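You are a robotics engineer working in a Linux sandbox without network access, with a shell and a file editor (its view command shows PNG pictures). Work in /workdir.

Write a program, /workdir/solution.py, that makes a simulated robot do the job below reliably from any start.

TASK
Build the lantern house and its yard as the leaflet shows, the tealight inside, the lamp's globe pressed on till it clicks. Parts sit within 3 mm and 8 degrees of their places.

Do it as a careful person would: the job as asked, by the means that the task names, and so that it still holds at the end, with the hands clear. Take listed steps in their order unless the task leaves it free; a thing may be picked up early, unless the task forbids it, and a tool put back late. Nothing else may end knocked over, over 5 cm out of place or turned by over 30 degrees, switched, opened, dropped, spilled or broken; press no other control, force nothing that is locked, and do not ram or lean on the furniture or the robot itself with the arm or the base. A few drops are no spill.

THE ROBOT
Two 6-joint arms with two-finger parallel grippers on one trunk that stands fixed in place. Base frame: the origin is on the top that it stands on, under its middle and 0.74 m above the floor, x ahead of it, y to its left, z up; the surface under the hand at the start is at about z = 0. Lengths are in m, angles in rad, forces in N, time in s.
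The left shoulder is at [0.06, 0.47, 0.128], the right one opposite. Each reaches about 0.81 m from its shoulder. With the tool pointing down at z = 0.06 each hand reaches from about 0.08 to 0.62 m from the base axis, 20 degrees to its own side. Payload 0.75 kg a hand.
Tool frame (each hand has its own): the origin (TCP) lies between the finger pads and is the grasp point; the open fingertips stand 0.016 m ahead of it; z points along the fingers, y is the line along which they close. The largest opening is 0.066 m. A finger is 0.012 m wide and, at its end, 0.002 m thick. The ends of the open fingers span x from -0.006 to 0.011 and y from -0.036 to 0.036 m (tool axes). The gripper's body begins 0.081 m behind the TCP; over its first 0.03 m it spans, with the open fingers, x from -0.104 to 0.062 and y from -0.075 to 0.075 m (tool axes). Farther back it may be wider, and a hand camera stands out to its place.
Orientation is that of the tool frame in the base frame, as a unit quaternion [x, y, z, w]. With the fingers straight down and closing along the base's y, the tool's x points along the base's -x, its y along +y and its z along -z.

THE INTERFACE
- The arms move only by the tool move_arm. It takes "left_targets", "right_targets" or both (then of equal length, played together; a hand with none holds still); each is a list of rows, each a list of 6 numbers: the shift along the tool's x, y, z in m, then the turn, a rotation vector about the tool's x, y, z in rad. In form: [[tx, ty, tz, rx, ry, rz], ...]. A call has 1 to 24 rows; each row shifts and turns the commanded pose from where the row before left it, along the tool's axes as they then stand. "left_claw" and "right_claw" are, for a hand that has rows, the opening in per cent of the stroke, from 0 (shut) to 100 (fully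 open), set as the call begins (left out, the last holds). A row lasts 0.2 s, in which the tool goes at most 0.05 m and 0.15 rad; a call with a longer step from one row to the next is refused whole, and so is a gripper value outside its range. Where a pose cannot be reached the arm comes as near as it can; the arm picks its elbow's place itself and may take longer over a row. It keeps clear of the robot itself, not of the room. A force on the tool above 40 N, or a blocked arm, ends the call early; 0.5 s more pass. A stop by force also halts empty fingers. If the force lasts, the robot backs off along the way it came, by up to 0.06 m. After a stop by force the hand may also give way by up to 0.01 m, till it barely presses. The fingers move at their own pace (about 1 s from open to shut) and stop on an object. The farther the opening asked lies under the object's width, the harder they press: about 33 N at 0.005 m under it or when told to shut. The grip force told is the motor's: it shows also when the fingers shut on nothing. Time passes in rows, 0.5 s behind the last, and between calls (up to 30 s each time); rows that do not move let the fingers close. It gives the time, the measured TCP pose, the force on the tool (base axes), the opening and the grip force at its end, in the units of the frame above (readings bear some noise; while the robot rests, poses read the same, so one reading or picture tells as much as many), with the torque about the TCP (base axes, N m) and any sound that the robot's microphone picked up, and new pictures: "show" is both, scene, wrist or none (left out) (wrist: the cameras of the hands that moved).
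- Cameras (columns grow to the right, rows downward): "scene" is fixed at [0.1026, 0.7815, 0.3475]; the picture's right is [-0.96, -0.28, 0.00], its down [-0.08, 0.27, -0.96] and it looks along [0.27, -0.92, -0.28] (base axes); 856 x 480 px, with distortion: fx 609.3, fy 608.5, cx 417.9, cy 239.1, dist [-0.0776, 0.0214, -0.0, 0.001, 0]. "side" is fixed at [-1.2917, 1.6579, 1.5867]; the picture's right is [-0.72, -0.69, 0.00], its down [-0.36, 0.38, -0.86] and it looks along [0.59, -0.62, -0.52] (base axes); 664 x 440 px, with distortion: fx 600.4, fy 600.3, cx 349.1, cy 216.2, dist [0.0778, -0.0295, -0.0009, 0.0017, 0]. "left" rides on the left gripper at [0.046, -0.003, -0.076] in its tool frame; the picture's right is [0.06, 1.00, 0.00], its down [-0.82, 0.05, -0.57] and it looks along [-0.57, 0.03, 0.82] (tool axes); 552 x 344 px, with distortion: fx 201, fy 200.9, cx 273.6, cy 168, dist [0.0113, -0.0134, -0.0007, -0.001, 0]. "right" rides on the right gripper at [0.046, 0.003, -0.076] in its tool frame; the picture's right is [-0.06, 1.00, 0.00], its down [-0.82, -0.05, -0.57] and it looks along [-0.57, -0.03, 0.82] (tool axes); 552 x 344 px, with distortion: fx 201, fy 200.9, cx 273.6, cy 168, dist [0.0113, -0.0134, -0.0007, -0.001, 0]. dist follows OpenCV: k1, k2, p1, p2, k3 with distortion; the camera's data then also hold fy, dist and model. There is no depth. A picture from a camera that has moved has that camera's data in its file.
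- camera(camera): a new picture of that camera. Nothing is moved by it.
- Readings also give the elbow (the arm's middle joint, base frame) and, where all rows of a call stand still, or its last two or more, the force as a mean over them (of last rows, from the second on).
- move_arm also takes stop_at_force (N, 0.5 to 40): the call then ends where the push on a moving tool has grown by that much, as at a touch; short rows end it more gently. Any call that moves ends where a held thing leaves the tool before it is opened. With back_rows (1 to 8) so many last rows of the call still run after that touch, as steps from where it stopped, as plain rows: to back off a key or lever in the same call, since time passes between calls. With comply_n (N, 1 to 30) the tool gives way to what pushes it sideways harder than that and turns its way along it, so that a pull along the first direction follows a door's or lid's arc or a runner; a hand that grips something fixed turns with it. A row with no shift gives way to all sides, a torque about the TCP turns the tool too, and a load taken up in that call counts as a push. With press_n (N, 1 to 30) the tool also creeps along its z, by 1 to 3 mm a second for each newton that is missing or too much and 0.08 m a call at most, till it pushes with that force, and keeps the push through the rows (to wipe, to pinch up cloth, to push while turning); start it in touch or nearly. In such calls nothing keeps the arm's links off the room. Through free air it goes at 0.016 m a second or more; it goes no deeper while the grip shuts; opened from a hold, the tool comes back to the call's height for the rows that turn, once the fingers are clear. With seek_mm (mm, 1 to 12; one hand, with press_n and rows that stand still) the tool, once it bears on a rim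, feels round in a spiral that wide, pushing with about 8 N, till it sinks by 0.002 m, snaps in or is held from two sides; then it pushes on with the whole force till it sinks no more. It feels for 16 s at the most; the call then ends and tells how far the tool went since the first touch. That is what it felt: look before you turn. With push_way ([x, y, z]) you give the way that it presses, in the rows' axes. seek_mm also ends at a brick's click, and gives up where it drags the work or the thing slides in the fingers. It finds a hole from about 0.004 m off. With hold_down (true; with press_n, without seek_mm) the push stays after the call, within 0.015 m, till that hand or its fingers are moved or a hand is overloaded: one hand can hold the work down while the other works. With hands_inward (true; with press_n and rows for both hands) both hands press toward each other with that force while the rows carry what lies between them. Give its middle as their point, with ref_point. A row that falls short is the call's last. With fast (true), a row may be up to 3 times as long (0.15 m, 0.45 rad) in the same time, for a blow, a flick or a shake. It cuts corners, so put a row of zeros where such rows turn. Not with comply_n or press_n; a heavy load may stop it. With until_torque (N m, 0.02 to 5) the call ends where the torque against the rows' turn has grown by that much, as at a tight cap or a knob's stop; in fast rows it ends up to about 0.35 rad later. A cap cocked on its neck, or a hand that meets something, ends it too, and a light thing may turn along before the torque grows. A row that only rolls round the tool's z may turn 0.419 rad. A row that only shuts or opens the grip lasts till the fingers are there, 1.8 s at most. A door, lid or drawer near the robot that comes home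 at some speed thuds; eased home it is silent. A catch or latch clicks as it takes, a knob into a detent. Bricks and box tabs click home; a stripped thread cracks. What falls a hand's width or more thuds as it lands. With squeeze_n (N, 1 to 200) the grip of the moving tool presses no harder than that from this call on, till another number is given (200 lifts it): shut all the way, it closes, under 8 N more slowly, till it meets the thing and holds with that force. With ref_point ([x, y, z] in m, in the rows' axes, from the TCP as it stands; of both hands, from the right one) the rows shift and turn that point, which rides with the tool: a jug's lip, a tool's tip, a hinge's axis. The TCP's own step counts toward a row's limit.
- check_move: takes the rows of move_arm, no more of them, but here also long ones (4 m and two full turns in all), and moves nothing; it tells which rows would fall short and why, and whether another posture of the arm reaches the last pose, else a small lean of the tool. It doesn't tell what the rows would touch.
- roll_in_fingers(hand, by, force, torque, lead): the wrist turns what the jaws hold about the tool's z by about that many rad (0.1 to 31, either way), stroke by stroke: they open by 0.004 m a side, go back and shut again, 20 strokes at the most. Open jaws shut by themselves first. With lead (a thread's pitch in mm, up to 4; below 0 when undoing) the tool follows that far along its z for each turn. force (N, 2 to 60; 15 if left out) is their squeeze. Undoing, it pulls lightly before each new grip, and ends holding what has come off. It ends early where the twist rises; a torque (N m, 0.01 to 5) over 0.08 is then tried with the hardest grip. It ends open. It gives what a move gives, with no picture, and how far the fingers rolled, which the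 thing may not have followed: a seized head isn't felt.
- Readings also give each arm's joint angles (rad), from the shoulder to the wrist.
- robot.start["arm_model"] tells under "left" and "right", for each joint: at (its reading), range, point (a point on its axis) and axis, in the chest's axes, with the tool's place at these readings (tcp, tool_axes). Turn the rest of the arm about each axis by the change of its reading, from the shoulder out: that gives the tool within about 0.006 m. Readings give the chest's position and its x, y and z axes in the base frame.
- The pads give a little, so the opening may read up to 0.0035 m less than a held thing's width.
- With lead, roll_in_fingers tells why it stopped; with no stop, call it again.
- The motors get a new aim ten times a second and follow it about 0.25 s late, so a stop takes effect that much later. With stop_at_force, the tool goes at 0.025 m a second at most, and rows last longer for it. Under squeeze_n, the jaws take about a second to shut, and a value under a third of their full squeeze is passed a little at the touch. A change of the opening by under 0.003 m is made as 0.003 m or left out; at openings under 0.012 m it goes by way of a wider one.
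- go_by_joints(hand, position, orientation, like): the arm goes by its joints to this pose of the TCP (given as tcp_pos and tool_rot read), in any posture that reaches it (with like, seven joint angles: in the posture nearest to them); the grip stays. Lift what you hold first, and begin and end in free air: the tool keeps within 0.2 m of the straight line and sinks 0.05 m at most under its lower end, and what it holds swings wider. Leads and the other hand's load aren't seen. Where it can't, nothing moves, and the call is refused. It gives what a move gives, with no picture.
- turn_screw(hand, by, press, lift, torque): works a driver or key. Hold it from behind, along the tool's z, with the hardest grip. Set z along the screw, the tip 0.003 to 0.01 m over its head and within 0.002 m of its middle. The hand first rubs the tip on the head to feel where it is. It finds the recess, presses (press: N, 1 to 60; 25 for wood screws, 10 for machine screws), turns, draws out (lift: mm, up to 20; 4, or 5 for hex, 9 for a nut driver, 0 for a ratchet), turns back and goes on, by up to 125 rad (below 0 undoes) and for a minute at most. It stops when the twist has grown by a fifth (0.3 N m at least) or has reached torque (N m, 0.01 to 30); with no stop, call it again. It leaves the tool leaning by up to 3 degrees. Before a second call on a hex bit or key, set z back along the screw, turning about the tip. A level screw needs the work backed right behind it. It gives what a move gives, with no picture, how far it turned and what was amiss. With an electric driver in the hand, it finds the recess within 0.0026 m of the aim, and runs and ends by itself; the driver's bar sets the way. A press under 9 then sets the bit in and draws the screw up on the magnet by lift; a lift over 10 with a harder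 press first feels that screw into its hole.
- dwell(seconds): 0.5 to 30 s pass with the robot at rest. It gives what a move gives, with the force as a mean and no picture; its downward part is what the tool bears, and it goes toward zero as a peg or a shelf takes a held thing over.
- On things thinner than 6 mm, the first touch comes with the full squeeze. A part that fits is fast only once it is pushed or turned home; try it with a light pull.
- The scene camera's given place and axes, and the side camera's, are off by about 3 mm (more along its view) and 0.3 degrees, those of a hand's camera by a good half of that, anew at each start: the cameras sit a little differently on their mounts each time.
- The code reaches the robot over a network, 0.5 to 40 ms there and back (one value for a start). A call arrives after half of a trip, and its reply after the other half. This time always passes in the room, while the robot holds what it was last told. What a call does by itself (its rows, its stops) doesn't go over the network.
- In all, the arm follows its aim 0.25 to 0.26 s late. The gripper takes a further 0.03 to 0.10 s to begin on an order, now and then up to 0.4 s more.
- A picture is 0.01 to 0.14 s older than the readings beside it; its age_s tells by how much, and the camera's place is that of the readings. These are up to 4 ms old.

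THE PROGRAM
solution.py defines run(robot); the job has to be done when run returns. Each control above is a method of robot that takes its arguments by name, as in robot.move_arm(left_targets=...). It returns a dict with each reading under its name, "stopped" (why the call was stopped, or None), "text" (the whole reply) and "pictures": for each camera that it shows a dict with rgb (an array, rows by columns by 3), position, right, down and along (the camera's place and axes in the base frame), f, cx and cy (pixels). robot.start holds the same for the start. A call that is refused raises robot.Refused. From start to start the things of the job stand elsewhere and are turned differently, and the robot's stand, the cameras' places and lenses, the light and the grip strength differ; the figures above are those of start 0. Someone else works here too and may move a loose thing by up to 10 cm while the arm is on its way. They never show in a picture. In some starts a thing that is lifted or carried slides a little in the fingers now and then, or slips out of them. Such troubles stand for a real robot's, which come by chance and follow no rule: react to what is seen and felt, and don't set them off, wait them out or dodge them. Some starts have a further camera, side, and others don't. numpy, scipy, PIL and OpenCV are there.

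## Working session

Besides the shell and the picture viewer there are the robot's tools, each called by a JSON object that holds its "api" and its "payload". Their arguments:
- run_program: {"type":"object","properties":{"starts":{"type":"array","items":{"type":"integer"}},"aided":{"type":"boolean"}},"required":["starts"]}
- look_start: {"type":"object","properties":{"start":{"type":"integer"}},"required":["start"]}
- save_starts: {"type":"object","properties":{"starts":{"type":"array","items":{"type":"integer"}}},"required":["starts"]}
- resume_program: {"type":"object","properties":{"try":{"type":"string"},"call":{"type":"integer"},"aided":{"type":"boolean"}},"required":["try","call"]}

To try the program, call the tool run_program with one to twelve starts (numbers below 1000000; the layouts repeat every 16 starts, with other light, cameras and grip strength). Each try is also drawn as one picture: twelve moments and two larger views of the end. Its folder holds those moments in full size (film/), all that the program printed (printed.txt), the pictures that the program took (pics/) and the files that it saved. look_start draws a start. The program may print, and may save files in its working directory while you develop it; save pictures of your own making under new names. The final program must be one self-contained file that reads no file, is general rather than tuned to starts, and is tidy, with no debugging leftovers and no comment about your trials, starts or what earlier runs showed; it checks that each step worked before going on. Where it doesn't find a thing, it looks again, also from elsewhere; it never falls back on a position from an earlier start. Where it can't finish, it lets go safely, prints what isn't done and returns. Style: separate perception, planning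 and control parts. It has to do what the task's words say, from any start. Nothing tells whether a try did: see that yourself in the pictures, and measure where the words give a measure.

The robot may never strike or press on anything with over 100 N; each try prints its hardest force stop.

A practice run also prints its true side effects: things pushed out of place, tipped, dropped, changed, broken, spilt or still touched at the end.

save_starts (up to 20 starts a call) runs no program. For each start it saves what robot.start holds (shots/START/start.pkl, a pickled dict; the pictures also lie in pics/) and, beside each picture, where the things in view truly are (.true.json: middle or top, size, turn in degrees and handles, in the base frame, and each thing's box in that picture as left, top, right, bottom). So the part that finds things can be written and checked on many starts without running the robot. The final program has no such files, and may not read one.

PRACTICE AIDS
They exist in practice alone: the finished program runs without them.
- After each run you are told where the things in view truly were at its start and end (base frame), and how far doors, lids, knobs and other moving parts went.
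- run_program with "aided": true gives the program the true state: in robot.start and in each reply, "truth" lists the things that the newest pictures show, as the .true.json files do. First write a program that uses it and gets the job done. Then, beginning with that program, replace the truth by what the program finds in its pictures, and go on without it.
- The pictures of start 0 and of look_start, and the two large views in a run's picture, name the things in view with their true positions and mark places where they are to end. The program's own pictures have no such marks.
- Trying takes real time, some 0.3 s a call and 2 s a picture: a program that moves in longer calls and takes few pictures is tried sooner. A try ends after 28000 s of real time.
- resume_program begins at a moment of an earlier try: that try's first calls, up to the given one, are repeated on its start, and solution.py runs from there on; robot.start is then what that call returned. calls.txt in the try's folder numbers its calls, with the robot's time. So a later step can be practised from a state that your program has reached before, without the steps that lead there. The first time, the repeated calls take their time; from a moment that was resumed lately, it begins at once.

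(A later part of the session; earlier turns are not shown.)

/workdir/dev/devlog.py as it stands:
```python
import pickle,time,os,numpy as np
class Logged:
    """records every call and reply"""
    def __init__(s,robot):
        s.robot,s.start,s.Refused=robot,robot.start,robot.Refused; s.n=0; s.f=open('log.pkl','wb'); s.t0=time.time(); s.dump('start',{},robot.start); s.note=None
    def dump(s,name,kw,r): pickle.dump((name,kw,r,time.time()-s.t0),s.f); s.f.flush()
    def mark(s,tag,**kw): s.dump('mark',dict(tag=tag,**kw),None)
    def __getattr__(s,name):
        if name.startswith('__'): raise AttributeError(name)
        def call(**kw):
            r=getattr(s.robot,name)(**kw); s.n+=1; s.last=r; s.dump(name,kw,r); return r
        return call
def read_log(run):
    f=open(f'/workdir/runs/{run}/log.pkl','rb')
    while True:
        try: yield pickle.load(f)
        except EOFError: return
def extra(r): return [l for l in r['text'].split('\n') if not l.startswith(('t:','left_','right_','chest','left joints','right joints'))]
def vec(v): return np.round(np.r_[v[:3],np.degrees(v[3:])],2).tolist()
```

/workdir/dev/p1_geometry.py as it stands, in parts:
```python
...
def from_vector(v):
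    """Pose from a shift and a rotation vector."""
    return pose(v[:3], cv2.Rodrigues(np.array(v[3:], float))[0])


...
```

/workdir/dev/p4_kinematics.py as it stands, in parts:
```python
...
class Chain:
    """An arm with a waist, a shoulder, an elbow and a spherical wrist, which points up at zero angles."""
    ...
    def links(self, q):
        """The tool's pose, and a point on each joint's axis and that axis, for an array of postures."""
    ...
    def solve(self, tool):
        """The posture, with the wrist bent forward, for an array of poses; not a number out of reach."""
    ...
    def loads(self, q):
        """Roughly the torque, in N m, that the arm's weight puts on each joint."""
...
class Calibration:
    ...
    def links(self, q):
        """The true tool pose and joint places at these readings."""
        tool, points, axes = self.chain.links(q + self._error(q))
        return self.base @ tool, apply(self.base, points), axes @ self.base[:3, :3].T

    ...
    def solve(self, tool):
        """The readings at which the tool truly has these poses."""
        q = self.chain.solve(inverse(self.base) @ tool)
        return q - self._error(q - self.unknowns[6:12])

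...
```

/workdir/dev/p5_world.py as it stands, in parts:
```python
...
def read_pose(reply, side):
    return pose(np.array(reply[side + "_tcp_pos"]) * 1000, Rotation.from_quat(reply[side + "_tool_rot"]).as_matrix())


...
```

{"api": "run_program", "payload": {"starts": [0,1]}}

```text
start 0: the program ran to its end; ended at 115 s after 64 calls; force stops 0; side effects: none; picture: runs/008_start0/film.png
truly, at the start (base frame, m): battery tealight middle [0.277, -0.23, 0.027], turned -68.0 degrees; door wall middle [0.264, 0.286, 0.041], turned -90.0 degrees; two window wall middle [0.332, 0.286, 0.041], turned -90.0 degrees; short wall middle [0.4, 0.286, 0.041], turned -90.0 degrees; short wall middle [0.468, 0.286, 0.041], turned -90.0 degrees; picket fence middle [0.264, 0.176, 0.031], turned -90.0 degrees; picket fence middle [0.332, 0.176, 0.031], turned -90.0 degrees; picket fence middle [0.4, 0.176, 0.031], turned -90.0 degrees; tabbed fir half middle [0.334, -0.249, 0.052], turned -90.0 degrees; pointed fir half middle [0.334, -0.354, 0.049], turned -90.0 degrees; tabbed fir half middle [0.402, -0.249, 0.052], turned -90.0 degrees; pointed fir half middle [0.402, -0.354, 0.049], turned -90.0 degrees; tabbed fir half middle [0.47, -0.249, 0.052], turned -90.0 degrees; pointed fir half middle [0.47, -0.354, 0.049], turned -90.0 degrees; lamp post middle [0.254, -0.294, 0.052], turned -90.0 degrees; snowy roof middle [0.129, -0.15, 0.033], turned 173.0 degrees
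truly, at the end (base frame, m): battery tealight middle [0.277, -0.23, 0.027], turned -68.0 degrees; door wall middle [0.422, -0.034, 0.057], turned 90.0 degrees; two window wall middle [0.332, 0.286, 0.041], turned -90.0 degrees; short wall middle [0.4, 0.286, 0.041], turned -90.0 degrees; short wall middle [0.468, 0.286, 0.041], turned -90.0 degrees; picket fence middle [0.264, 0.176, 0.031], turned -90.0 degrees; picket fence middle [0.352, 0.0, 0.035], turned 90.0 degrees; picket fence middle [0.4, 0.176, 0.031], turned -90.0 degrees; tabbed fir half middle [0.334, -0.249, 0.052], turned -90.0 degrees; pointed fir half middle [0.334, -0.354, 0.049], turned -90.0 degrees; tabbed fir half middle [0.402, -0.249, 0.052], turned -90.0 degrees; pointed fir half middle [0.402, -0.354, 0.049], turned -90.0 degrees; tabbed fir half middle [0.47, -0.249, 0.052], turned -90.0 degrees; pointed fir half middle [0.47, -0.354, 0.049], turned -90.0 degrees; lamp post middle [0.254, -0.294, 0.052], turned -90.0 degrees; snowy roof middle [0.135, -0.152, 0.033], turned 172.0 degrees
.33, -0.02, 0.02] dq [ 0.3  1.1 -1.7 -4.1 -3.6  1.3] lag [-0.3  9.8  4.5  3.3 -8.2 -4.1] F [ 0.3 -0.5  3.7] w 3.8 
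  view 14 left held match 0.81 n 353 [0.1, -0.04, -0.3, -0.03, 0.02, 0.02]
  view 15 right side match 0.80 n 590 [0.16, -0.1, -0.18, -0.04, -0.01, 0.04]
  fit wall 1 match 0.81 n 340 [-0.09, -0.19, 0.07, 0.0, 0.01, -0.02] sd [0.05, 0.06, 0.09, 0.12, 0.12, 0.07]
  seen off goal [1.18, 0.43, 66.41, 0.06, -0.35, 0.02]
  in 62    err [0.34, -0.26, -0.2, -0.18, 0.15, 0.23] dq [ 1.3  0.1  1.6 -3.3 -3.  -2. ] lag [ -5.2 -23.    2.9   4.6  -5.1   2.8] F [ 12.6 -12.9   3.2] w 3.8 
  in 58    err [0.06, 0.08, -0.83, -0.07, 0.01, 0.01] dq [ 0.5 -1.1  5.1 -1.7 -4.4  2.3] lag [ -5.3 -10.5  -0.6   3.   -3.8  -1.4] F [  9.1 -10.2   3.6] w 3.8 
  in 2     err [0.66, -0.07, 2.61, -0.02, -0.17, 0.06] dq [-0.2 -2.5 -4.1  3.6  3.3 -3.7] lag [ -2.9  12.4   8.4  -0.2 -11.2   4.5] F [ 0.9 -0.5  4.8] w 3.8 
  in -3    err [0.36, 0.16, 2.8, -0.02, -0.18, 0.06] dq [-0.3 -4.4 -1.5  3.6  2.5 -3.4] lag [ -1.9  14.2   6.   -0.3 -10.7   4.3] F [ 2.6 -1.8  6.8] w 3.8 
  view 16 right in match 0.78 n 409 [-0.04, 0.24, -0.04, 0.03, -0.07, -0.02]
  fit wall 1 match 0.92 n 178 [0.04, 0.32, 0.29, 0.24, 0.18, 0.15] sd [0.09, 0.71, 0.33, 0.63, 0.36, 0.77]
  seen off goal [-0.13, 0.82, -0.0, 0.42, 0.16, 0.2]
  open     err [0.38, -0.11, -0.19, -0.09, -0.1, 0.04] dq [ 0.2 -0.8  2.7 -0.7 -4.1  1.5] lag [ -2.4  13.1   7.5   2.  -11.6   3.2] F [ 0.8 -0.3  0.2] w 13.9 
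  view 17 right after match 0.78 n 419 [0.09, 0.17, -0.03, -0.0, -0.04, -0.02]
  fit wall 1 match 0.92 n 203 [0.0, 0.38, 0.22, 0.28, 0.19, 0.13] sd [0.09, 0.66, 0.3, 0.6, 0.34, 0.77]
  seen off goal [0.01, 0.92, 0.03, 0.37, 0.1, 0.17]
t: 114.6
left_tcp_pos: [0.4213, -0.0223, 0.1249]
left_tool_rot: [-0.677, 0.688, -0.173, -0.193]
left_wrist_force: [-0.7, -0.6, -5.3]
left_ft_torque: [-0.23, -0.14, 0.09]
left_grip_width: 0.0139
left_grasp_force: 0.0
left_joint angles: [0.817, 0.698, 0.0, 0.946, 0.412, 1.154, 2.269]
left_elbow: [0.2229, 0.2962, 0.32]
right_tcp_pos: [0.3104, -0.0465, 0.0743]
right_tool_rot: [0.697, 0.499, 0.503, 0.112]
right_wrist_force: [0.5, -0.7, 0.4]
right_ft_torque: [0.04, 0.03, -0.01]
right_grip_width: 0.0661
right_grasp_force: 0.0
right_joint angles: [1.326, 0.36, 0.0, 2.035, -1.672, 0.789, -1.712]
right_elbow: [0.0992, -0.3138, 0.3879]
left joints allow a turn about the tool's z of: [5.236, -0.698]
chest position: [0.0002, -0.0001, 0.1278]
chest axes: [[1.0, 0.0, 0.0], [0.0, 1.0, 0.0], [0.0, 0.0, 1.0]]

start 1: the program ran to its end; ended at 114 s after 64 calls; force stops 0; side effects: none; picture: runs/008_start1/film.png
truly, at the start (base frame, m): battery tealight middle [0.225, -0.2, 0.027], turned -103.0 degrees; door wall middle [0.264, 0.286, 0.041], turned -90.0 degrees; two window wall middle [0.332, 0.286, 0.041], turned -90.0 degrees; short wall middle [0.4, 0.286, 0.041], turned -90.0 degrees; short wall middle [0.468, 0.286, 0.041], turned -90.0 degrees; picket fence middle [0.264, 0.176, 0.031], turned -90.0 degrees; picket fence middle [0.332, 0.176, 0.031], turned -90.0 degrees; picket fence middle [0.4, 0.176, 0.031], turned -90.0 degrees; tabbed fir half middle [0.334, -0.249, 0.052], turned -90.0 degrees; pointed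 fir half middle [0.334, -0.354, 0.049], turned -90.0 degrees; tabbed fir half middle [0.402, -0.249, 0.052], turned -90.0 degrees; pointed fir half middle [0.402, -0.354, 0.049], turned -90.0 degrees; tabbed fir half middle [0.47, -0.249, 0.052], turned -90.0 degrees; pointed fir half middle [0.47, -0.354, 0.049], turned -90.0 degrees; lamp post middle [0.254, -0.294, 0.052], turned -90.0 degrees; snowy roof middle [0.175, 0.017, 0.039], turned 160.0 degrees
truly, at the end (base frame, m): battery tealight middle [0.225, -0.2, 0.027], turned -103.0 degrees; door wall middle [0.422, -0.034, 0.057], turned 90.0 degrees; two window wall middle [0.332, 0.286, 0.041], turned -90.0 degrees; short wall middle [0.4, 0.286, 0.041], turned -90.0 degrees; short wall middle [0.468, 0.286, 0.041], turned -90.0 degrees; picket fence middle [0.264, 0.176, 0.031], turned -90.0 degrees; picket fence middle [0.328, -0.002, 0.022], turned 90.0 degrees; picket fence middle [0.4, 0.176, 0.031], turned -90.0 degrees; tabbed fir half middle [0.334, -0.249, 0.052], turned -90.0 degrees; pointed fir half middle [0.334, -0.354, 0.049], turned -90.0 degrees; tabbed fir half middle [0.402, -0.249, 0.052], turned -90.0 degrees; pointed fir half middle [0.402, -0.354, 0.049], turned -90.0 degrees; tabbed fir half middle [0.47, -0.249, 0.052], turned -90.0 degrees; pointed fir half middle [0.47, -0.354, 0.049], turned -90.0 degrees; lamp post middle [0.254, -0.294, 0.052], turned -90.0 degrees; snowy roof middle [0.175, 0.017, 0.039], turned 160.0 degrees
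  settle   err [0.21, -0.73, 1.13, 0.13, -0.2, -0.33] dq [ -1.6   5.4 -14.2   3.5   9.1   1.5] lag [-4.2 12.7 -9.2 -1.   1.1 -3.9] F [-9.  10.8 -3. ] w 4.0 
  view 14 left held match 0.79 n 327 [0.8, 0.23, 0.02, 0.03, -0.24, 0.01]
  view 15 right side match 0.72 n 523 [-0.2, 0.03, -0.36, -0.01, -0.02, -0.02]
  fit wall 1 match 0.76 n 246 [0.33, -0.05, 0.24, 0.08, -0.74, 0.07] sd [0.07, 0.06, 0.09, 0.13, 0.18, 0.07]
  seen off goal [1.86, 0.35, 68.05, 0.01, -0.58, -0.22]
  in 62    err [-0.1, 0.89, -1.29, 0.16, 0.24, 0.42] dq [ 0.5 -0.3  4.   1.2 -1.  -7.3] lag [ -0.  -22.4  -6.   -2.4   2.    3. ] F [ 14.7 -15.4   2.8] w 4.0 
  in 58    err [-0.13, 0.9, 1.71, 0.18, 0.26, 0.49] dq [  0.3  -0.2  -6.4   2.9   8.6 -12.4] lag [-4.4 -3.5  4.3 -4.1 -7.6  8.1] F [ 8.3 -8.5  4.5] w 4.0 
  in 2     err [-0.11, 0.09, 0.93, 0.04, 0.01, -0.01] dq [-0.2 -0.7 -2.1  1.   3.1 -1.5] lag [-2.  12.6  1.4 -1.9 -3.3 -2.4] F [0.8 0.2 3.2] w 4.0 
  in -3    err [0.1, -1.3, 4.66, -0.3, 0.03, 0.05] dq [ 0.1 -2.6 -9.3 -2.2  7.7 -3.6] lag [-1.5 15.2  7.2  1.  -6.7 -0.7] F [ 4.1 -3.6  8.6] w 4.0 
  view 16 right in match 0.65 n 340 [-0.05, 0.23, -0.22, 0.06, -0.04, -0.02]
  fit wall 1 match 0.90 n 197 [-0.66, 0.25, -1.59, 0.27, 0.4, 0.02] sd [0.09, 0.65, 0.31, 0.57, 0.31, 0.77]
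  seen off goal [0.43, 0.49, 0.06, 0.24, 0.1, 0.07]
  open     err [0.45, 1.06, -1.87, 0.03, 0.05, 0.11] dq [ 1.8 -0.3  6.6 -1.2 -5.1  2. ] lag [-3.2 15.2 -2.6 -1.6 -1.8 -2.8] F [-3.5  2.9  1.7] w 14.1 
  view 17 right after match 0.66 n 355 [-0.07, 0.14, -0.29, 0.03, -0.03, 0.0]
  fit wall 1 match 0.95 n 216 [1.47, 0.13, 1.75, 0.36, 0.04, -0.16] sd [0.09, 0.63, 0.3, 0.53, 0.3, 0.7]
  seen off goal [0.39, 0.78, -0.12, 0.31, 0.07, -0.05]
t: 113.6
left_tcp_pos: [0.4197, -0.0237, 0.127]
left_tool_rot: [0.693, -0.676, 0.164, 0.189]
left_wrist_force: [-1.0, 0.6, -4.8]
left_ft_torque: [-0.21, -0.08, 0.04]
left_grip_width: 0.0141
left_grasp_force: 0.0
left_joint angles: [0.827, 0.705, 0.0, 0.922, 0.387, 1.175, 2.334]
left_elbow: [0.222, 0.2939, 0.318]
right_tcp_pos: [0.3102, -0.048, 0.067]
right_tool_rot: [0.731, 0.49, 0.47, 0.067]
right_wrist_force: [0.0, -1.8, 0.0]
right_ft_torque: [0.01, 0.01, 0.0]
right_grip_width: 0.0659
right_grasp_force: 0.0
right_joint angles: [1.293, 0.333, 0.0, 2.037, -1.599, 0.675, -1.716]
right_elbow: [0.1019, -0.321, 0.3921]
left joints allow a turn about the tool's z of: [5.236, -0.698]
chest position: [-0.0001, 0.0, 0.128]
chest axes: [[1.0, 0.0, 0.0], [0.0, 1.0, 0.0], [0.0, 0.0, 1.0]]
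```

```bash
ls -la --time-style=full-iso /workdir/runs/008_start*/{w000,log}.pkl
```

```text
-rw-r--r-- 1 agent agent 13663485 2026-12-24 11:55:33.249667249 +0000 /workdir/runs/008_start0/log.pkl
-rw-r--r-- 1 agent agent  4561070 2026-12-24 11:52:58.819897146 +0000 /workdir/runs/008_start0/w000.pkl
-rw-r--r-- 1 agent agent 13662958 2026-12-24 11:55:39.217667249 +0000 /workdir/runs/008_start1/log.pkl
-rw-r--r-- 1 agent agent  4561070 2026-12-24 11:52:59.123355997 +0000 /workdir/runs/008_start1/w000.pkl
```

```bash
cd /workdir/runs; cat 008_start0/printed.txt | head -62
```

```text
  view 0 left  match 0.67 n 242 [-0.12, 0.68, 0.5, -0.04, -0.15, 0.07]
  view 1 left  match 0.81 n 466 [0.52, 0.17, -0.43, 0.03, -0.08, 0.05]
  view 2 right  match 0.83 n 687 [-0.1, 0.43, -0.09, -0.36, -0.17, -0.07]
  view 3 right  match 0.79 n 484 [0.17, -0.06, 0.13, 0.09, -0.15, -0.03]
fence 2
  hover    err [2.64, 0.58, -1.02, -0.42, -0.04, 0.7] dq [ 8.3  1.8  0.1 -4.6 -7.7 -2.8] lag [-8.2 15.   5.3  7.9 -5.2 -0.4] F [ 0.9 -0.8  4.5] w 12.5 
  view 4 left hover fence 2 match 0.85 n 381 [0.01, -0.46, -0.04, -0.12, 0.14, 0.17]
  down     err [-0.43, -1.05, 1.29, 0.05, -0.17, -0.54] dq [-4.2 -1.7 -2.1  3.4  2.2  3.8] lag [-3.9 16.7  7.4  4.5 -7.4 -5.6] F [ 1.8 -1.1  4.6] w 12.5 
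  settle   err [-0.81, -0.66, -1.4, 0.04, -0.33, -0.48] dq [-5.3 -0.4  5.9  5.8 -8.8 -0.3] lag [-3.2 17.   1.5  5.5  1.4 -5.3] F [ 0.8 -1.4  4.1] w 12.5 
  shut     err [-0.89, -0.35, -1.79, 0.12, -0.4, -0.57] dq [ -6.   -0.5   7.7   8.  -10.2  -0.7] lag [-2.5 17.1 -0.3  3.2  2.8 -5. ] F [-3.2  4.9  2.7] w 3.2 
  in hand vs plan [0.3, -0.69, 1.78, 0.4, 0.12, 0.57]
  lift     err [0.17, -0.9, -2.69, 0.4, -0.21, -0.32] dq [-5.   7.3 -0.7  7.6 -3.5 -2.4] lag [  1.8 -23.1  -7.5  -2.2   6.4   2. ] F [ 0.1 -1.  -6.2] w 3.2 
  over     err [-1.71, 1.08, -1.26, 0.37, 0.41, -0.17] dq [-0.4  2.5 -0.8 -2.5  7.9  2.4] lag [-3.6 15.9 -8.9  0.4  0.1 -7.3] F [-9.3 12.8 -2.7] w 3.2 
  near     err [-0.86, 1.43, 0.74, 0.53, 0.25, -0.11] dq [-0.4  2.6 -8.   1.7 15.5  0.1] lag [  0.2  13.3   9.5   2.8 -14.2   1.9] F [ 2.  -1.8  3.7] w 3.2 
  view 5 left held match 0.92 n 698 [0.55, -0.17, -0.0, -0.14, -0.07, 0.03]
  view 6 right side match 0.78 n 617 [-0.26, -0.5, -0.65, 0.08, 0.1, 0.17]
  fit fence 2 match 0.98 n 45 [0.81, 0.15, 4.62, 0.2, 0.15, -0.09] sd [0.25, 0.13, 0.7, 0.37, 1.15, 0.22]
  fit fence 2 match 0.87 n 218 [0.41, 0.04, 2.28, 0.89, -0.02, 0.32] sd [0.21, 0.44, 0.38, 0.45, 0.23, 0.43]
  fit fence 2 match 0.82 n 260 [0.42, 0.05, 2.27, 0.36, -0.11, 0.01] sd [0.06, 0.08, 0.1, 0.25, 0.2, 0.17]
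  near     err [0.06, -0.85, -0.57, -0.01, -0.08, -0.02] dq [-1.3  2.7 -2.9  1.3 -0.8 -1.2] lag [  3.1  10.7  12.4  -0.9 -13.3   3.1] F [-0.3 -1.2  4.1] w 3.2 
  settle   err [-0.8, 1.04, -2.92, 0.25, 0.15, -0.11] dq [-0.2  2.   5.9  0.  -2.7  2.1] lag [  2.  -25.1   6.5  -1.    2.9   1.1] F [  7.  -11.2  -1.9] w 3.2 
  settle   err [-0.89, 1.14, -1.23, 0.25, 0.33, 0.2] dq [ 0.7  1.4  1.3 -2.1  4.  -2.8] lag [  1.1 -26.5 -10.2   1.1  -1.1  -4.5] F [ 0.8 -0.4 -5.7] w 3.2 
  settle   err [2.02, -2.94, 3.13, -0.57, -0.32, 0.0] dq [  0.5   1.4 -12.   -1.1  -0.7   0.6] lag [ -4.1 -27.8   1.8   3.8 -12.6   0.4] F [ 0.4 -2.  -3.9] w 3.2 
  settle   err [-0.59, 0.72, -0.01, 0.24, -0.01, -0.02] dq [-1.2 -0.6  0.6  2.7  3.2 -1.6] lag [ -2.9 -27.3   5.9   1.1  -4.3  -2.9] F [ 5.7 -6.  -3.2] w 3.2 
  view 7 left held match 0.88 n 607 [0.11, 0.1, 0.17, 0.07, -0.06, -0.02]
  view 8 right side match 0.78 n 612 [-0.23, -0.49, 0.0, -0.12, 0.03, -0.01]
  fit fence 2 match 0.75 n 250 [-0.02, 0.07, -0.13, -0.2, -0.05, -0.05] sd [0.05, 0.07, 0.1, 0.24, 0.2, 0.14]
  seen off goal [-0.59, -0.89, 14.01, -0.24, 0.27, -0.1]
  in 9     err [0.33, -0.72, 1.05, -0.33, -0.12, -0.05] dq [ 0.5 -3.2  2.7 -1.9 -5.3  2.2] lag [ 1.5 13.8  3.1  0.9 -7.3 -1.7] F [-4.1  6.   2.6] w 3.2 
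  in 5     err [0.53, -0.52, 4.15, -0.33, -0.12, -0.05] dq [ 1.  -6.1 -2.5 -1.7  2.9  2. ] lag [ -2.7  16.8   8.4   2.9 -15.5  -4.9] F [ 3.5 -3.  12.3] w 3.2 
  in 2     err [0.44, -0.61, 3.95, -0.33, -0.1, 0.11] dq [ 0.7 -6.1 -1.9 -1.6  2.2 -1. ] lag [ -3.6  16.7   7.8   2.8 -14.8  -1.9] F [1.3 0.4 5.9] w 3.2 
  in -3    err [0.34, -0.49, 3.32, -0.17, -0.1, 0.1] dq [-0.  -4.1 -3.6  0.2  4.1 -2.1] lag [ -2.2  14.8   9.5   1.  -16.7   2.6] F [0.1 1.5 5.1] w 3.2 
  view 9 right in match 0.77 n 606 [-0.15, -0.07, 0.26, -0.02, -0.04, -0.04]
  fit fence 2 match 0.88 n 157 [0.04, -0.2, 0.28, -1.28, -0.18, -0.49] sd [0.23, 0.48, 0.49, 0.61, 0.35, 0.49]
  seen off goal [0.8, -0.43, 0.43, -1.17, -0.51, -0.39]
  open     err [0.24, -0.7, 0.05, -0.33, -0.1, 0.1] dq [ 0.3 -2.6  5.2 -1.9 -8.4 -0.3] lag [ -2.6  16.2   5.7   2.8 -12.1   1.4] F [ 1.8 -3.1  1.3] w 13.0 
  view 10 right after match 0.79 n 623 [0.11, 0.0, 0.24, -0.0, -0.07, -0.0]
  fit fence 2 match 0.95 n 303 [-0.11, 0.03, 0.01, -0.86, -0.08, -0.37] sd [0.17, 0.31, 0.29, 0.39, 0.27, 0.32]
  seen off goal [0.61, -0.05, 0.06, -0.75, -0.41, -0.28]
wall 1
  hover    err [1.72, -1.93, 3.79, -1.37, -0.83, 0.21] dq [  2.8 -16.6  -1.4  -2.2  -9.5  -2.6] lag [ -5.5 -15.8   6.9   3.2  -2.6   3.3] F [ 6.6 -8.7 -1.2] w 13.0 
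  view 11 left hover wall 1 match 0.76 n 274 [-0.28, 0.34, -0.24, -0.01, 0.02, -0.09]
  down     err [-0.45, -0.26, 2.42, -0.48, -0.19, 0.15] dq [  0.3 -10.3   1.5  -3.    0.3  -0.7] lag [-5.8 21.   5.3  6.1 -2.8 -3.8] F [ 1.6 -0.5  4.1] w 13.0 
  settle   err [0.1, -0.28, 0.17, 0.04, 0.17, -0.6] dq [-1.8 -0.  -0.3  1.8  0.1  8.8] lag [-4.1 21.  -4.9  4.3 -2.9 -5.5] F [-4.1  6.   1.2] w 13.0 
  shut     err [0.3, -0.48, -0.22, 0.11, 0.05, -0.46] dq [-2.3  2.  -1.2  2.8 -0.1  4.8] lag [-3.5 18.9 -4.   3.3 -2.7 -1.5] F [-3.6  6.6  2.4] w 3.8 
  in hand vs plan [0.37, 0.25, 0.22, -0.05, 0.11, 0.46]
  lift     err [-0.54, 0.32, -1.07, -0.18, -0.22, 0.3] dq [-0.1 -2.2  5.6 -1.1 -6.3 -7.4] lag [  2.1 -13.6 -10.5   0.1   8.1   1.9] F [ 0.2 -1.5 -6.6] w 3.8 
  over     err [0.78, 0.68, -3.76, 0.48, 0.35, 0.12] dq [  1.1  12.2 -12.4   2.6   9.5  -4.7] lag [  1.4   8.3   2.5  -2.4 -12.6   0.1] F [-14.   12.8  -4.6] w 3.8 
  near     err [-0.32, -1.17, -10.47, 0.5, 0.93, -0.15] dq [  1.   25.1 -13.3  -6.4   6.5   1.1] lag [ -5.1 -38.7  18.7   4.  -19.1   0.8] F [ 16.2 -16.6   2.7] w 3.8 
  view 12 left held match 0.81 n 363 [0.08, 0.09, -0.28, 0.03, -0.03, -0.01]
no viewpoint 0
  view 13 right side match 0.80 n 590 [0.25, -0.14, -0.18, -0.07, -0.0, 0.01]
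  fit wall 1 match 0.88 n 153 [-0.17, 0.26, 0.13, 0.25, 0.86, -0.11] sd [0.59, 0.07, 0.32, 0.14, 1.96, 0.08]
  fit wall 1 match 0.80 n 201 [0.28, 0.07, 0.34, 0.57, 0.17, 0.01] sd [0.05, 0.42, 0.11, 1.11, 0.14, 0.79]
  fit wall 1 match 0.82 n 350 [0.27, 0.24, 0.35, 0.22, 0.13, -0.09] sd [0.04, 0.07, 0.08, 0.13, 0.12, 0.07]
  near     err [0.07, 0.31, -1.09, 0.26, 0.1, 0.16] dq [-0.7  3.4 -4.2  3.8  3.6 -5.5] lag [  0.2 -42.2  22.9   0.2 -22.7   6.3] F [ 15.4 -16.5   3.1] w 3.8 
  settle   err [0.72, 1.05, -0.48, -0.23, -0.24, 0.16] dq [  1.7  -9.5  20.1  -1.6 -15.5   5.4] lag [ -0.3 -32.7   2.8   1.8  -7.2   0.9] F [ 11.5 -13.1   0.2] w 3.8 
  settle   err [-2.3, 2.78, -0.58, 0.62, 0.28, -0.39] dq [-0.3 -2.4  2.3  3.  13.   2.1] lag [-4.8 10.7  0.2  1.3 -4.9 -2. ] F [-8.3  8.2 -2.7] w 3.8 
  settle   err [-0.49, 1.01, -0.29, 0.26, 0.01, -0.15] dq [-0.3 -0.3 -0.2  2.6  4.6  0.9] lag [ -0.1  11.    0.4  -0.8 -11.8  -2.8] F [-5.2  6.6  0.1] w 3.8 
  settle   err [0.36, -1.39, 0.52, -0.33, -0.02, 0.02] dq [ 0.3  1.1 -1.7 -4.1 -3.6  1.3] lag [-0.3  9.8  4.5  3.3 -8.2 -4.1] F [ 0.3 -0.5  3.7] w 3.8 
  view 14 left held match 0.81 n 353 [0.1, -0.04, -0.3, -0.03, 0.02, 0.02]
  view 15 right side match 0.80 n 590 [0.16, -0.1, -0.18, -0.04, -0.01, 0.04]
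```

```bash
cd /workdir/runs; cat 008_start1/printed.txt | sed -n 5,40p
```

```text
fence 2
  hover    err [3.4, 0.89, -1.35, -0.16, -0.41, 0.84] dq [  6.5   2.7   0.4   3.3  -9.1 -10.2] lag [-6.6 16.9  1.5  1.3  1.2  0.6] F [ 1.6 -1.4  4. ] w 12.3 
  view 4 left hover fence 2 match 0.82 n 362 [-0.04, -0.67, -0.09, -0.11, -0.0, 0.13]
  down     err [-0.39, -1.56, 0.39, 0.13, -0.06, 0.07] dq [-4.2  3.  -6.   1.7  4.6 -5.9] lag [-2.4 13.9  7.5  1.8 -3.5  4.4] F [ 2.1 -0.5  4.1] w 12.3 
  settle   err [-1.81, -0.35, -2.46, 0.37, -0.09, -0.6] dq [-7.1  3.4  4.7  6.3 -4.1  0.1] lag [ -2.6 -12.3   2.8   3.9   0.6   0.5] F [ 7.  -6.8 -1. ] w 12.3 
  shut     err [-0.91, 0.14, -2.3, 0.53, -0.41, -0.7] dq [-7.8  2.9  5.3 13.1 -5.4 -2.2] lag [ -1.9 -11.7   2.2  -2.8   1.9   2.8] F [ 7.3 -6.3  0.3] w 3.2 
  in hand vs plan [-0.39, -0.71, 2.29, 0.41, 0.53, 0.7]
  lift     err [-0.07, -1.68, 0.75, 0.55, -0.29, -0.27] dq [ -7.9   5.8 -10.2   9.7   9.1  -5.8] lag [  5.2 -18.  -11.5  -5.8   3.8   6.3] F [-0.1 -0.4 -6. ] w 3.2 
  over     err [-0.17, 0.26, 0.32, 0.15, 0.08, -0.33] dq [ 0.2  2.  -4.8 -0.3  6.3  5.6] lag [-2.7 13.6 -9.4 -5.2 -0.8 -7.7] F [-8.2 12.9 -1.3] w 3.2 
  near     err [-0.81, 0.32, -0.38, 0.21, 0.38, 0.25] dq [ 0.5  3.6 -5.4 -3.1  8.3 -4. ] lag [ 0.7 10.   8.3 -1.3 -7.7 -3.7] F [ 0.6 -2.8  4.3] w 3.2 
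  view 5 left held match 0.86 n 634 [0.46, 0.35, 0.36, 0.06, -0.14, 0.01]
  view 6 right side match 0.73 n 563 [-0.33, 0.14, -0.21, -0.02, 0.17, 0.05]
  fit fence 2 match 1.00 n 50 [0.25, -0.15, 4.35, 0.21, 0.29, 0.09] sd [0.22, 0.11, 0.68, 0.32, 1.12, 0.2]
  fit fence 2 match 0.85 n 209 [-0.22, -0.12, 2.52, 0.71, 0.95, 0.39] sd [0.2, 0.43, 0.41, 0.47, 0.26, 0.44]
  fit fence 2 match 0.85 n 253 [-0.17, -0.22, 2.6, 0.26, 0.84, 0.1] sd [0.06, 0.07, 0.11, 0.25, 0.23, 0.16]
  near     err [0.59, 1.43, -2.47, 0.27, 0.09, 0.14] dq [ 1.8  3.   2.6  1.5 -0.9 -1. ] lag [  3.5 -21.    5.7  -6.7  -6.9   7.4] F [  9.  -13.4   2.5] w 3.2 
  settle   err [1.54, -1.05, 1.75, -0.29, -0.16, 0.01] dq [ 1.5  0.  -5.4 -0.7 -0.3  1.5] lag [ -4.3 -21.   -4.   -5.9  -0.5   5.9] F [-1.5  2.9 -5. ] w 3.2 
  settle   err [-1.6, 1.33, -2.16, 0.26, 0.07, -0.03] dq [-1.8 -1.8 10.   1.6 -3.8 -1.4] lag [ -2.5 -19.2  -4.3  -0.3   3.3  -2.3] F [ 10.3 -13.4   0.2] w 3.2 
  settle   err [-1.22, 1.45, -0.49, 0.11, 0.24, -0.03] dq [ 0.7 -3.3  7.4 -2.7  0.   1.8] lag [  2.7  13.3 -11.4  -3.2   3.3   4.1] F [-8.1 11.1 -1.8] w 3.2 
  settle   err [-0.01, 0.03, 1.03, -0.05, 0.08, -0.0] dq [ 0.8 -1.  -1.7 -1.7  2.8  1. ] lag [-3.3 14.3 -9.7  1.4  0.6 -3.3] F [-6.8  9.8 -0.4] w 3.2 
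  view 7 left held match 0.84 n 565 [0.04, 0.18, -0.28, 0.08, -0.1, -0.03]
  view 8 right side match 0.75 n 570 [-0.21, 0.1, -0.26, -0.05, 0.03, -0.04]
  fit fence 2 match 0.83 n 274 [0.19, 0.23, 0.3, 0.0, -0.04, -0.03] sd [0.06, 0.05, 0.11, 0.18, 0.22, 0.13]
  seen off goal [0.44, 0.01, 14.46, -0.13, -0.06, -0.06]
  in 9     err [1.22, -2.21, 2.19, -0.36, -0.17, 0.05] dq [-0.   1.6 -9.6 -0.9  1.  -0.8] lag [-1.3 12.7  5.2  2.3 -7.9  1.5] F [ 0.6 -0.6  4. ] w 3.2 
  in 5     err [2.32, -3.64, 5.53, -0.93, -0.57, 0.05] dq [ 0.1 -5.5 -7.2 -1.  -6.5  0. ] lag [-0.2 19.7  2.9  1.4 -0.4  4.1] F [ 5.8 -8.8 12.5] w 3.2 
  in 2     err [2.46, -3.9, 8.54, -1.02, -0.65, 0.06] dq [ -0.1  -9.  -11.   -0.4  -1.1  -0.9] lag [-0.3 23.3  6.7  1.2 -5.7  4. ] F [-2.3  2.5  9.8] w 3.2 
  in -3    err [3.34, -4.65, 13.57, -1.34, -0.96, 0.06] dq [ -0.2 -16.8 -13.6   1.2   1.3  -1.7] lag [ 0.5 31.   9.3 -2.2 -8.2  5.7] F [ 4.7 -3.3 17.1] w 3.2 
  view 9 right in match 0.74 n 560 [-0.06, 0.18, 0.02, -0.04, 0.03, -0.01]
  fit fence 2 match 0.77 n 178 [0.13, -0.41, 0.52, -1.84, 1.28, -0.18] sd [0.19, 0.44, 0.43, 0.56, 0.3, 0.47]
  seen off goal [4.52, 2.33, 11.08, -0.89, -0.24, -0.05]
  open     err [3.21, -5.06, 10.77, -1.51, -0.96, -0.02] dq [ -0.  -14.8  -7.   -1.1  -9.4   1.5] lag [ 0.4 32.2  7.5 -0.2 -5.3  3.3] F [ 1.4 -1.1  1.3] w 12.3 
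  view 10 right after match 0.66 n 502 [0.34, -0.07, -0.11, 0.04, -0.07, -0.07]
  fit fence 2 match 0.07 n 27 [-2.6, -0.06, 3.06, -1.28, -1.63, -0.69] sd [0.64, 0.92, 0.94, 1.0, 1.56, 1.62]
  seen off goal [2.98, 2.64, 13.78, -0.31, -3.14, -0.74]
wall 1
```

```bash
cd /workdir/dev; cat > jl.py <<'EOF'
from xlib import *
def joint_log(run):
    out={s:[] for s in SIDES}
    for n,kw,r,t in read_log(run):
        if n=='start':
            ch={s:Chain(r,s) for s in SIDES}; cmd={s:read_pose(r,s) for s in SIDES}; q={s:ch[s].solve(cmd[s]) for s in SIDES}; continue
        if n!='move_arm': continue
        for s in SIDES:
            rows=kw.get(s+'_targets')
            q1=ch[s].solve(read_pose(r,s))
            if rows:
                aims=[ch[s].solve(cmd[s])]
                for row in rows: cmd[s]=cmd[s]@from_vector(np.array(row)*(1000,1000,1000,1,1,1)); aims.append(ch[s].solve(cmd[s]))
                tool,pts,ax=ch[s].links(q1)
                F=np.array(r[s+'_wrist_force']); M=np.array(r[s+'_ft_torque'])
                tau=np.einsum('ij,ij->i',ax,np.cross((tool[:3,3]-pts)/1000,F)+M)
                out[s].append(dict(q0=q[s],q=q1,aim=aims[-1],aims=np.array(aims),tau=tau,load=ch[s].loads(q1),F=F,t=r['t'],stopped=r['stopped'],qr=np.array(r[s+'_joint angles'])[READ_JOINTS]*ch[s].signs,kw=kw,w=r[s+'_grip_width']))
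                if r['stopped'] or 'as far as the arm can' in r['text']: cmd[s]=read_pose(r,s)
            q[s]=q1
    return {s:{k:(np.array([d[k] for d in out[s]]) if k not in('aims','kw','stopped') else [d[k] for d in out[s]]) for k in out[s][0]} for s in SIDES if out[s]},ch
EOF
cat plot.py; cat > t2.py <<'EOF'
from jl import *
for run in ('008_start0','008_start1'):
    D,ch=joint_log(run); d=D['left']
    lag=1000*(d['aim']-d['q'])
    print(run, 'q vs read',np.abs(d['q']-d['qr']).max(0)*1000)
    for j in range(6):
        A=np.c_[d['tau'][:,j],d['load'][:,j],np.ones(len(lag))]; c=np.linalg.lstsq(A,lag[:,j],rcond=None)[0]
        print(j,c,'rms',np.std(A@c-lag[:,j]).round(2),'tau range',d['tau'][:,j].min().round(2),d['tau'][:,j].max().round(2),'load',d['load'][:,j].min().round(2),d['load'][:,j].max().round(2))
    if run[-1]=='0':
        for i in range(len(lag)): print(i,'moved',(1000*(d['q'][i]-d['q0'][i])).round(1),'lag',lag[i].round(1),'tau',d['tau'][i].round(2),'load',d['load'][i,1:5].round(2))
EOF
python t2.py
```

```text
import cv2, numpy as np
COL=[(200,0,0),(0,0,220),(0,150,0),(0,140,220),(180,0,180),(120,120,0)]
def plot(series,title='',w=540,h=300,dots=True,lines=True):
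    im=np.full((h,w,3),255,np.uint8)
    xs=np.concatenate([np.asarray(s[0],float) for s in series]); ys=np.concatenate([np.asarray(s[1],float) for s in series])
    x0,x1,y0,y1=xs.min(),xs.max()+1e-9,ys.min(),ys.max()+1e-9
    f=lambda x,y:(int(45+(x-x0)/(x1-x0)*(w-55)),int(h-20-(y-y0)/(y1-y0)*(h-40)))
    def ticks(a,b):
        s=10**np.floor(np.log10((b-a)/3)); s*=[k for k in (1,2,5,10) if (b-a)/(s*k)<9][0]; return np.arange(np.ceil(a/s)*s,b,s)
    for t in ticks(y0,y1): cv2.line(im,f(x0,t),f(x1,t),(220,220,220)); cv2.putText(im,'%.4g'%(round(t,9)+0),(0,f(x0,t)[1]+4),0,0.38,(0,0,0))
    for t in ticks(x0,x1): cv2.line(im,f(t,y0),f(t,y1),(220,220,220)); cv2.putText(im,'%.4g'%(round(t,9)+0),(f(t,y0)[0]-10,h-5),0,0.38,(0,0,0))
    for k,s in enumerate(series):
        p=[f(x,y) for x,y in zip(s[0],s[1])]
        if lines: cv2.polylines(im,[np.array(p)],False,COL[k%6],1,cv2.LINE_AA)
        if dots:
            for q in p: cv2.circle(im,q,2,COL[k%6],-1)
    cv2.putText(im,title,(50,13),0,0.45,(0,0,0)); return im
008_start0 q vs read [1.75 2.79 4.91 2.69 5.13 2.81]
0 [-0.61  0.   -2.31] rms 2.61 tau range -2.25 2.25 load 0.0 0.0
1 [-5.44 -2.06 13.67] rms 17.34 tau range -6.54 3.0 load 5.46 9.98
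2 [-2.09  2.84 -9.9 ] rms 4.71 tau range -4.61 4.32 load 3.15 4.49
3 [ 1.98 -2.07  2.75] rms 2.69 tau range -0.42 0.44 load -0.51 0.28
4 [  0.18 -13.77  -6.31] rms 6.16 tau range -4.19 3.93 load -0.36 0.32
5 [-32.54  22.79  -1.21] rms 3.54 tau range -0.06 0.05 load -0.0 0.04
0 moved [-118.7 -469.8 1197.2  686.  -663.1  282.8] lag [ -2.9 -15.2   5.1   6.6  -3.8   1.5] tau [-1.05  0.51 -2.84  0.44 -1.83 -0.05] load [ 5.72  3.94 -0.51 -0.08]
1 moved [-0.1 -0.4  0.5  0.  -0.  -0.2] lag [ -2.8 -14.8   4.5   6.6  -3.8   1.7] tau [-1.1   0.45 -2.8   0.42 -1.81 -0.04] load [ 5.72  3.94 -0.51 -0.09]
2 moved [ -42.   138.3   87.3  647.6 -704.1 -335.1] lag [  0.2  16.8   5.4   3.3 -12.9  -1.8] tau [ 0.37 -1.98 -1.71  0.35  0.42 -0.02] load [ 6.68  4.   -0.34 -0.1 ]
3 moved [-0.   0.2  1.6  3.8 -1.6 -1.6] lag [  0.2  16.7   3.8  -0.5 -11.3  -0.2] tau [ 0.45 -1.67 -1.58  0.31  0.42 -0.05] load [ 6.68  4.   -0.34 -0.1 ]
4 moved [  564.1  -200.5  -758.1 -1355.7  1073.2   998.3] lag [ -8.5 -15.8  -8.2  11.3   2.9  -3.2] tau [-0.43  2.21  1.3  -0.19 -0.39 -0.02] load [5.68 4.33 0.01 0.32]
5 moved [-315.4  315.9  401.3   86.2 -301.9  685.3] lag [-8.2 15.   5.3  7.9 -5.2 -0.4] tau [ 0.13 -1.53 -1.18  0.07  0.21 -0.06] load [ 7.23  3.85 -0.01 -0.05]
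6 moved [-1.7 -0.1  2.1  2.1 -1.8  0.3] lag [-6.4 15.1  3.2  5.8 -3.4 -0.7] tau [ 0.36 -1.79 -1.41  0.14  0.14 -0.03] load [ 7.22  3.85 -0.02 -0.05]
7 moved [-10.4  38.1  46.2   8.2 -83.3  -1. ] lag [-3.9 16.7  7.4  4.5 -7.4 -5.6] tau [ 0.28 -1.67 -1.46  0.18  0.05 -0.03] load [ 7.3   3.7  -0.02 -0.06]
8 moved [ -1.    1.3   8.    2.3 -11.   -4.2] lag [-3.2 17.   1.5  5.5  1.4 -5.3] tau [-0.07 -1.46 -1.22 -0.11  0.09 -0.03] load [ 7.29  3.68 -0.02 -0.05]
9 moved [-0.7 -0.1  1.8  2.2 -1.4 -0.3] lag [-2.5 17.1 -0.3  3.2  2.8 -5. ] tau [ 0.4  -0.93  1.02  0.07  0.93 -0.03] load [ 7.29  3.68 -0.02 -0.05]
10 moved [  1.4 -51.7 -80.   -4.  137.3  10.4] lag [  1.8 -23.1  -7.5  -2.2   6.4   2. ] tau [-0.24  2.14  1.02 -0.16 -0.64 -0.03] load [ 7.2   3.9  -0.02 -0.06]
11 moved [ -102.8   351.2  -585.5  -168.7    41.8 -3119.8] lag [-4.5 14.5 -9.1  1.5 -1.5 -5.4] tau [0.25 1.55 4.16 0.23 3.   0.03] load [9.4  4.2  0.03 0.01]
12 moved [ -4.    9.1 -17.8  -3.8  -0.7 -91.7] lag [-3.6 15.9 -8.9  0.4  0.1 -7.3] tau [-0.54  1.76  4.31  0.03  2.99  0.02] load [9.45 4.21 0.04 0.01]
13 moved [ -0.2  10.8  34.4   3.2 -44.4   1.8] lag [  0.2  13.3   9.5   2.8 -14.2   1.9] tau [ 0.39 -1.82 -1.47  0.01 -0.26 -0.03] load [9.47 4.18 0.04 0.01]
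14 moved [-0.2 -0.   1.1 -0.  -1.1 -0.1] lag [  0.3  13.4   8.4   2.8 -13.1   2. ] tau [ 0.78 -1.97 -1.37  0.15 -0.11 -0.02] load [9.47 4.18 0.04 0.01]
15 moved [ -0.3  11.6  15.6  -3.7 -33.7   3.2] lag [  3.1  10.7  12.4  -0.9 -13.3   3.1] tau [-0.5  -1.97 -1.16 -0.22  0.1  -0.02] load [9.5  4.16 0.04 0.02]
16 moved [ 1.1 -0.7  8.8 -1.3 -1.9  3.3] lag [  2.  -25.1   6.5  -1.    2.9   1.1] tau [-0.03 -0.24 -3.27 -0.06 -3.05  0.02] load [9.49 4.15 0.04 0.01]
17 moved [ 0.9 -0.6 -4.6 -2.1  6.7 -4.8] lag [  1.1 -26.5 -10.2   1.1  -1.1  -4.5] tau [ 0.23  3.    1.51  0.28 -0.13  0.03] load [9.49 4.15 0.04 0.01]
18 moved [ -0.2  -0.  -13.3   1.   -4.7   3.4] lag [ -4.1 -27.8   1.8   3.8 -12.6   0.4] tau [-0.4   2.04  0.75 -0.15 -0.3  -0.01] load [9.51 4.18 0.04 0.02]
19 moved [-1.7 -1.9 12.6  3.7  4.  -2.3] lag [ -2.9 -27.3   5.9   1.1  -4.3  -2.9] tau [ 0.87  0.92 -1.43  0.35 -1.92  0.03] load [9.48 4.16 0.04 0.01]
20 moved [-0.3 -0.1 -0.6  0.   0.6 -0.3] lag [ -2.6 -27.2   6.5   1.1  -4.9  -2.6] tau [ 0.1   0.94 -1.34  0.09 -1.85  0.05] load [9.48 4.16 0.04 0.01]
21 moved [  2.3   0.4  14.5  -5.1 -25.4   5.3] lag [ 1.5 13.8  3.1  0.9 -7.3 -1.7] tau [-0.12 -0.81  1.23  0.06  1.55 -0.02] load [9.48 4.16 0.04 0.02]
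22 moved [ 0.5  0.6  2.1 -0.1 -2.6  0.8] lag [ -2.7  16.8   8.4   2.9 -15.5  -4.9] tau [ 0.66 -6.54 -4.52  0.07 -0.63  0.03] load [9.48 4.15 0.04 0.02]
23 moved [-0.3  2.8  5.9 -0.1 -8.8 -2.3] lag [ -3.6  16.7   7.8   2.8 -14.8  -1.9] tau [ 0.67 -2.79 -1.48  0.16  0.27  0.01] load [9.49 4.15 0.04 0.02]
24 moved [ -0.8   6.7   6.8   1.4 -11.2   0. ] lag [ -2.2  14.8   9.5   1.  -16.7   2.6] tau [ 0.46 -2.26 -0.82  0.12  0.59 -0.01] load [9.5  4.13 0.04 0.02]
25 moved [ 0.   0.1  0.2 -0.  -0.3  0. ] lag [ -2.6  16.2   5.7   2.8 -12.1   1.4] tau [-0.15 -0.72 -1.1  -0.1  -0.47  0.04] load [9.5  4.13 0.04 0.02]
26 moved [  0.5 -21.2 -80.4   4.6 113.8  -7.6] lag [ -1.2 -33.2  -5.2   1.1   1.8  -4.5] tau [ 0.45  2.59  1.15  0.17 -0.42  0.03] load [9.47 4.2  0.04 0.01]
27 moved [  29.8 -557.   885.   360.5  174.8 2985.1] lag [ -4.  -13.4   7.1   3.9  -5.    2.9] tau [-0.55  0.13 -2.94  0.13 -1.6  -0.02] load [ 5.57  3.49 -0.18 -0.32]
28 moved [ -3.9  -7.4  29.6  12.1 -14.4  79.8] lag [ -5.5 -15.8   6.9   3.2  -2.6   3.3] tau [-0.36  0.39 -2.91  0.16 -1.77 -0.06] load [ 5.48  3.44 -0.19 -0.33]
29 moved [-1.2 -2.7  1.9  0.1 -1.3  0.2] lag [ -4.3 -13.1   5.    3.1  -1.3   3.1] tau [-0.46  0.27 -3.16  0.19 -1.88 -0.05] load [ 5.46  3.44 -0.19 -0.32]
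30 moved [ -2.3  64.9  46.7   1.4 -85.7 -30.2] lag [-5.8 21.   5.3  6.1 -2.8 -3.8] tau [ 0.29 -0.86 -0.8   0.32  0.47  0.04] load [ 5.63  3.18 -0.17 -0.35]
31 moved [-2.1 10.3 -1.8  4.8 -0.2  9.6] lag [-4.1 21.  -4.9  4.3 -2.9 -5.5] tau [ 0.52  0.15  2.35 -0.17  1.49 -0.05] load [ 5.67  3.16 -0.18 -0.35]
32 moved [-0.5  2.1 -0.9  1.  -0.2 -4. ] lag [-3.5 18.9 -4.   3.3 -2.7 -1.5] tau [ 0.71 -0.17  2.22 -0.03  1.62  0.01] load [ 5.68  3.15 -0.18 -0.36]
33 moved [  2.5 -79.8 -62.1  -7.4 132.2  30. ] lag [  2.1 -13.6 -10.5   0.1   8.1   1.9] tau [-0.38  1.43  0.45 -0.36 -1.19 -0.02] load [ 5.46  3.46 -0.19 -0.34]
34 moved [  112.7   581.9 -1149.1  -598.8  -190.4 -2716.9] lag [ -1.4   9.7  -2.    3.9 -13.6 -11.9] tau [-1.26  1.67  4.23  0.17  3.9   0.05] load [9.74 4.42 0.22 0.22]
35 moved [  17.3   40.8  -53.9  -51.2  -39.9 -196.1] lag [  1.4   8.3   2.5  -2.4 -12.6   0.1] tau [-2.25  1.91  4.32 -0.    3.93  0.05] load [9.95 4.45 0.27 0.25]
36 moved [ -0.1   3.6  76.1 -16.3 -66.3  31. ] lag [ -5.1 -38.7  18.7   4.  -19.1   0.8] tau [ 1.85 -0.75 -4.39  0.05 -4.19  0.  ] load [9.98 4.47 0.28 0.24]
37 moved [-0.1 -2.1  3.9 -0.2 -3.6  1. ] lag [ -5.  -36.6  14.8   4.2 -15.5  -0.2] tau [ 2.25 -0.96 -4.42  0.17 -4.11  0.02] load [9.98 4.47 0.28 0.24]
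38 moved [ -0.3 -23.4  45.8   1.5 -33.7   6.2] lag [  0.2 -42.2  22.9   0.2 -22.7   6.3] tau [ 1.48 -1.02 -4.61 -0.26 -4.09 -0.05] load [9.89 4.48 0.27 0.24]
39 moved [  2.5 -12.9  24.2  -5.4 -19.1  10.9] lag [ -0.3 -32.7   2.8   1.8  -7.2   0.9] tau [ 0.87  0.35 -3.   -0.03 -3.2   0.02] load [9.84 4.49 0.28 0.25]
40 moved [ -2.    7.1 -17.7   4.6  28.5  -3.3] lag [-4.8 10.7  0.2  1.3 -4.9 -2. ] tau [-1.05  1.18  2.79  0.03  2.2  -0.  ] load [9.85 4.48 0.28 0.24]
41 moved [ 0.   2.1 -2.5 -0.4 -8.4 -1.2] lag [ -0.1  11.    0.4  -0.8 -11.8  -2.8] tau [-0.3   0.06  1.7   0.15  1.9   0.02] load [9.87 4.48 0.28 0.24]
42 moved [ 0.5  1.4 -1.5 -6.7 -8.3  0.4] lag [-0.3  9.8  4.5  3.3 -8.2 -4.1] tau [-0.12 -1.96 -1.19 -0.2  -0.06  0.01] load [9.88 4.49 0.28 0.25]
43 moved [ 0.1 -0.4  1.4 -0.2 -0.9  0.5] lag [-0.4 10.2  3.1  3.4 -7.3 -4.6] tau [-0.41 -1.36 -0.8  -0.2   0.05  0.03] load [9.88 4.49 0.28 0.25]
44 moved [ 0.6 -0.4 14.8 -1.  -9.8  1.2] lag [ -5.2 -23.    2.9   4.6  -5.1   2.8] tau [ 1.42 -1.28 -3.99 -0.08 -3.28  0.  ] load [9.88 4.49 0.28 0.24]
45 moved [ -0.8  -1.1  16.7  -0.4 -13.7   9.5] lag [ -5.3 -10.5  -0.6   3.   -3.8  -1.4] tau [ 0.65 -1.63 -3.4  -0.42 -2.42 -0.05] load [9.87 4.49 0.28 0.24]
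46 moved [  -0.8   23.5  133.5  -27.1 -147.2   66.4] lag [ -2.9  12.4   8.4  -0.2 -11.2   4.5] tau [ 0.12 -2.66 -1.68 -0.22 -0.16  0.04] load [9.92 4.43 0.27 0.22]
47 moved [ -0.2   2.2  12.2  -3.3 -13.2   6.7] lag [ -1.9  14.2   6.   -0.3 -10.7   4.3] tau [ 0.49 -3.84 -2.77 -0.22 -0.58  0.03] load [9.91 4.42 0.27 0.22]
48 moved [ 0.7  0.7 -1.2 -2.3  0.9  1.2] lag [ -2.4  13.1   7.5   2.  -11.6   3.2] tau [ 0.34 -0.26 -0.35  0.13 -0.3   0.02] load [9.92 4.42 0.27 0.22]
49 moved [ -0.4 -23.5 -87.7  16.5 105.9 -48.5] lag [ -2.4 -31.5  -7.3   9.7  -0.2  -8.5] tau [-0.47  2.95  1.69  0.17  0.08 -0.  ] load [9.87 4.47 0.28 0.23]
008_start1 q vs read [1.71 3.18 5.39 4.34 3.77 6.25]
0 [-0.44  0.   -2.1 ] rms 3.01 tau range -1.88 1.98 load 0.0 0.0
1 [-2.73  0.06  1.74] rms 16.53 tau range -9.46 2.94 load 5.42 9.95
2 [-2.35 -1.83  3.5 ] rms 6.48 tau range -6.61 4.32 load 3.14 4.51
3 [-0.14 -9.65  0.67] rms 3.33 tau range -0.43 0.47 load -0.49 0.3
4 [ 1.24 -3.62 -0.7 ] rms 6.2 tau range -3.9 3.7 load -0.33 0.32
5 [-47.16 -17.64   1.01] rms 4.73 tau range -0.07 0.07 load -0.0 0.04
```

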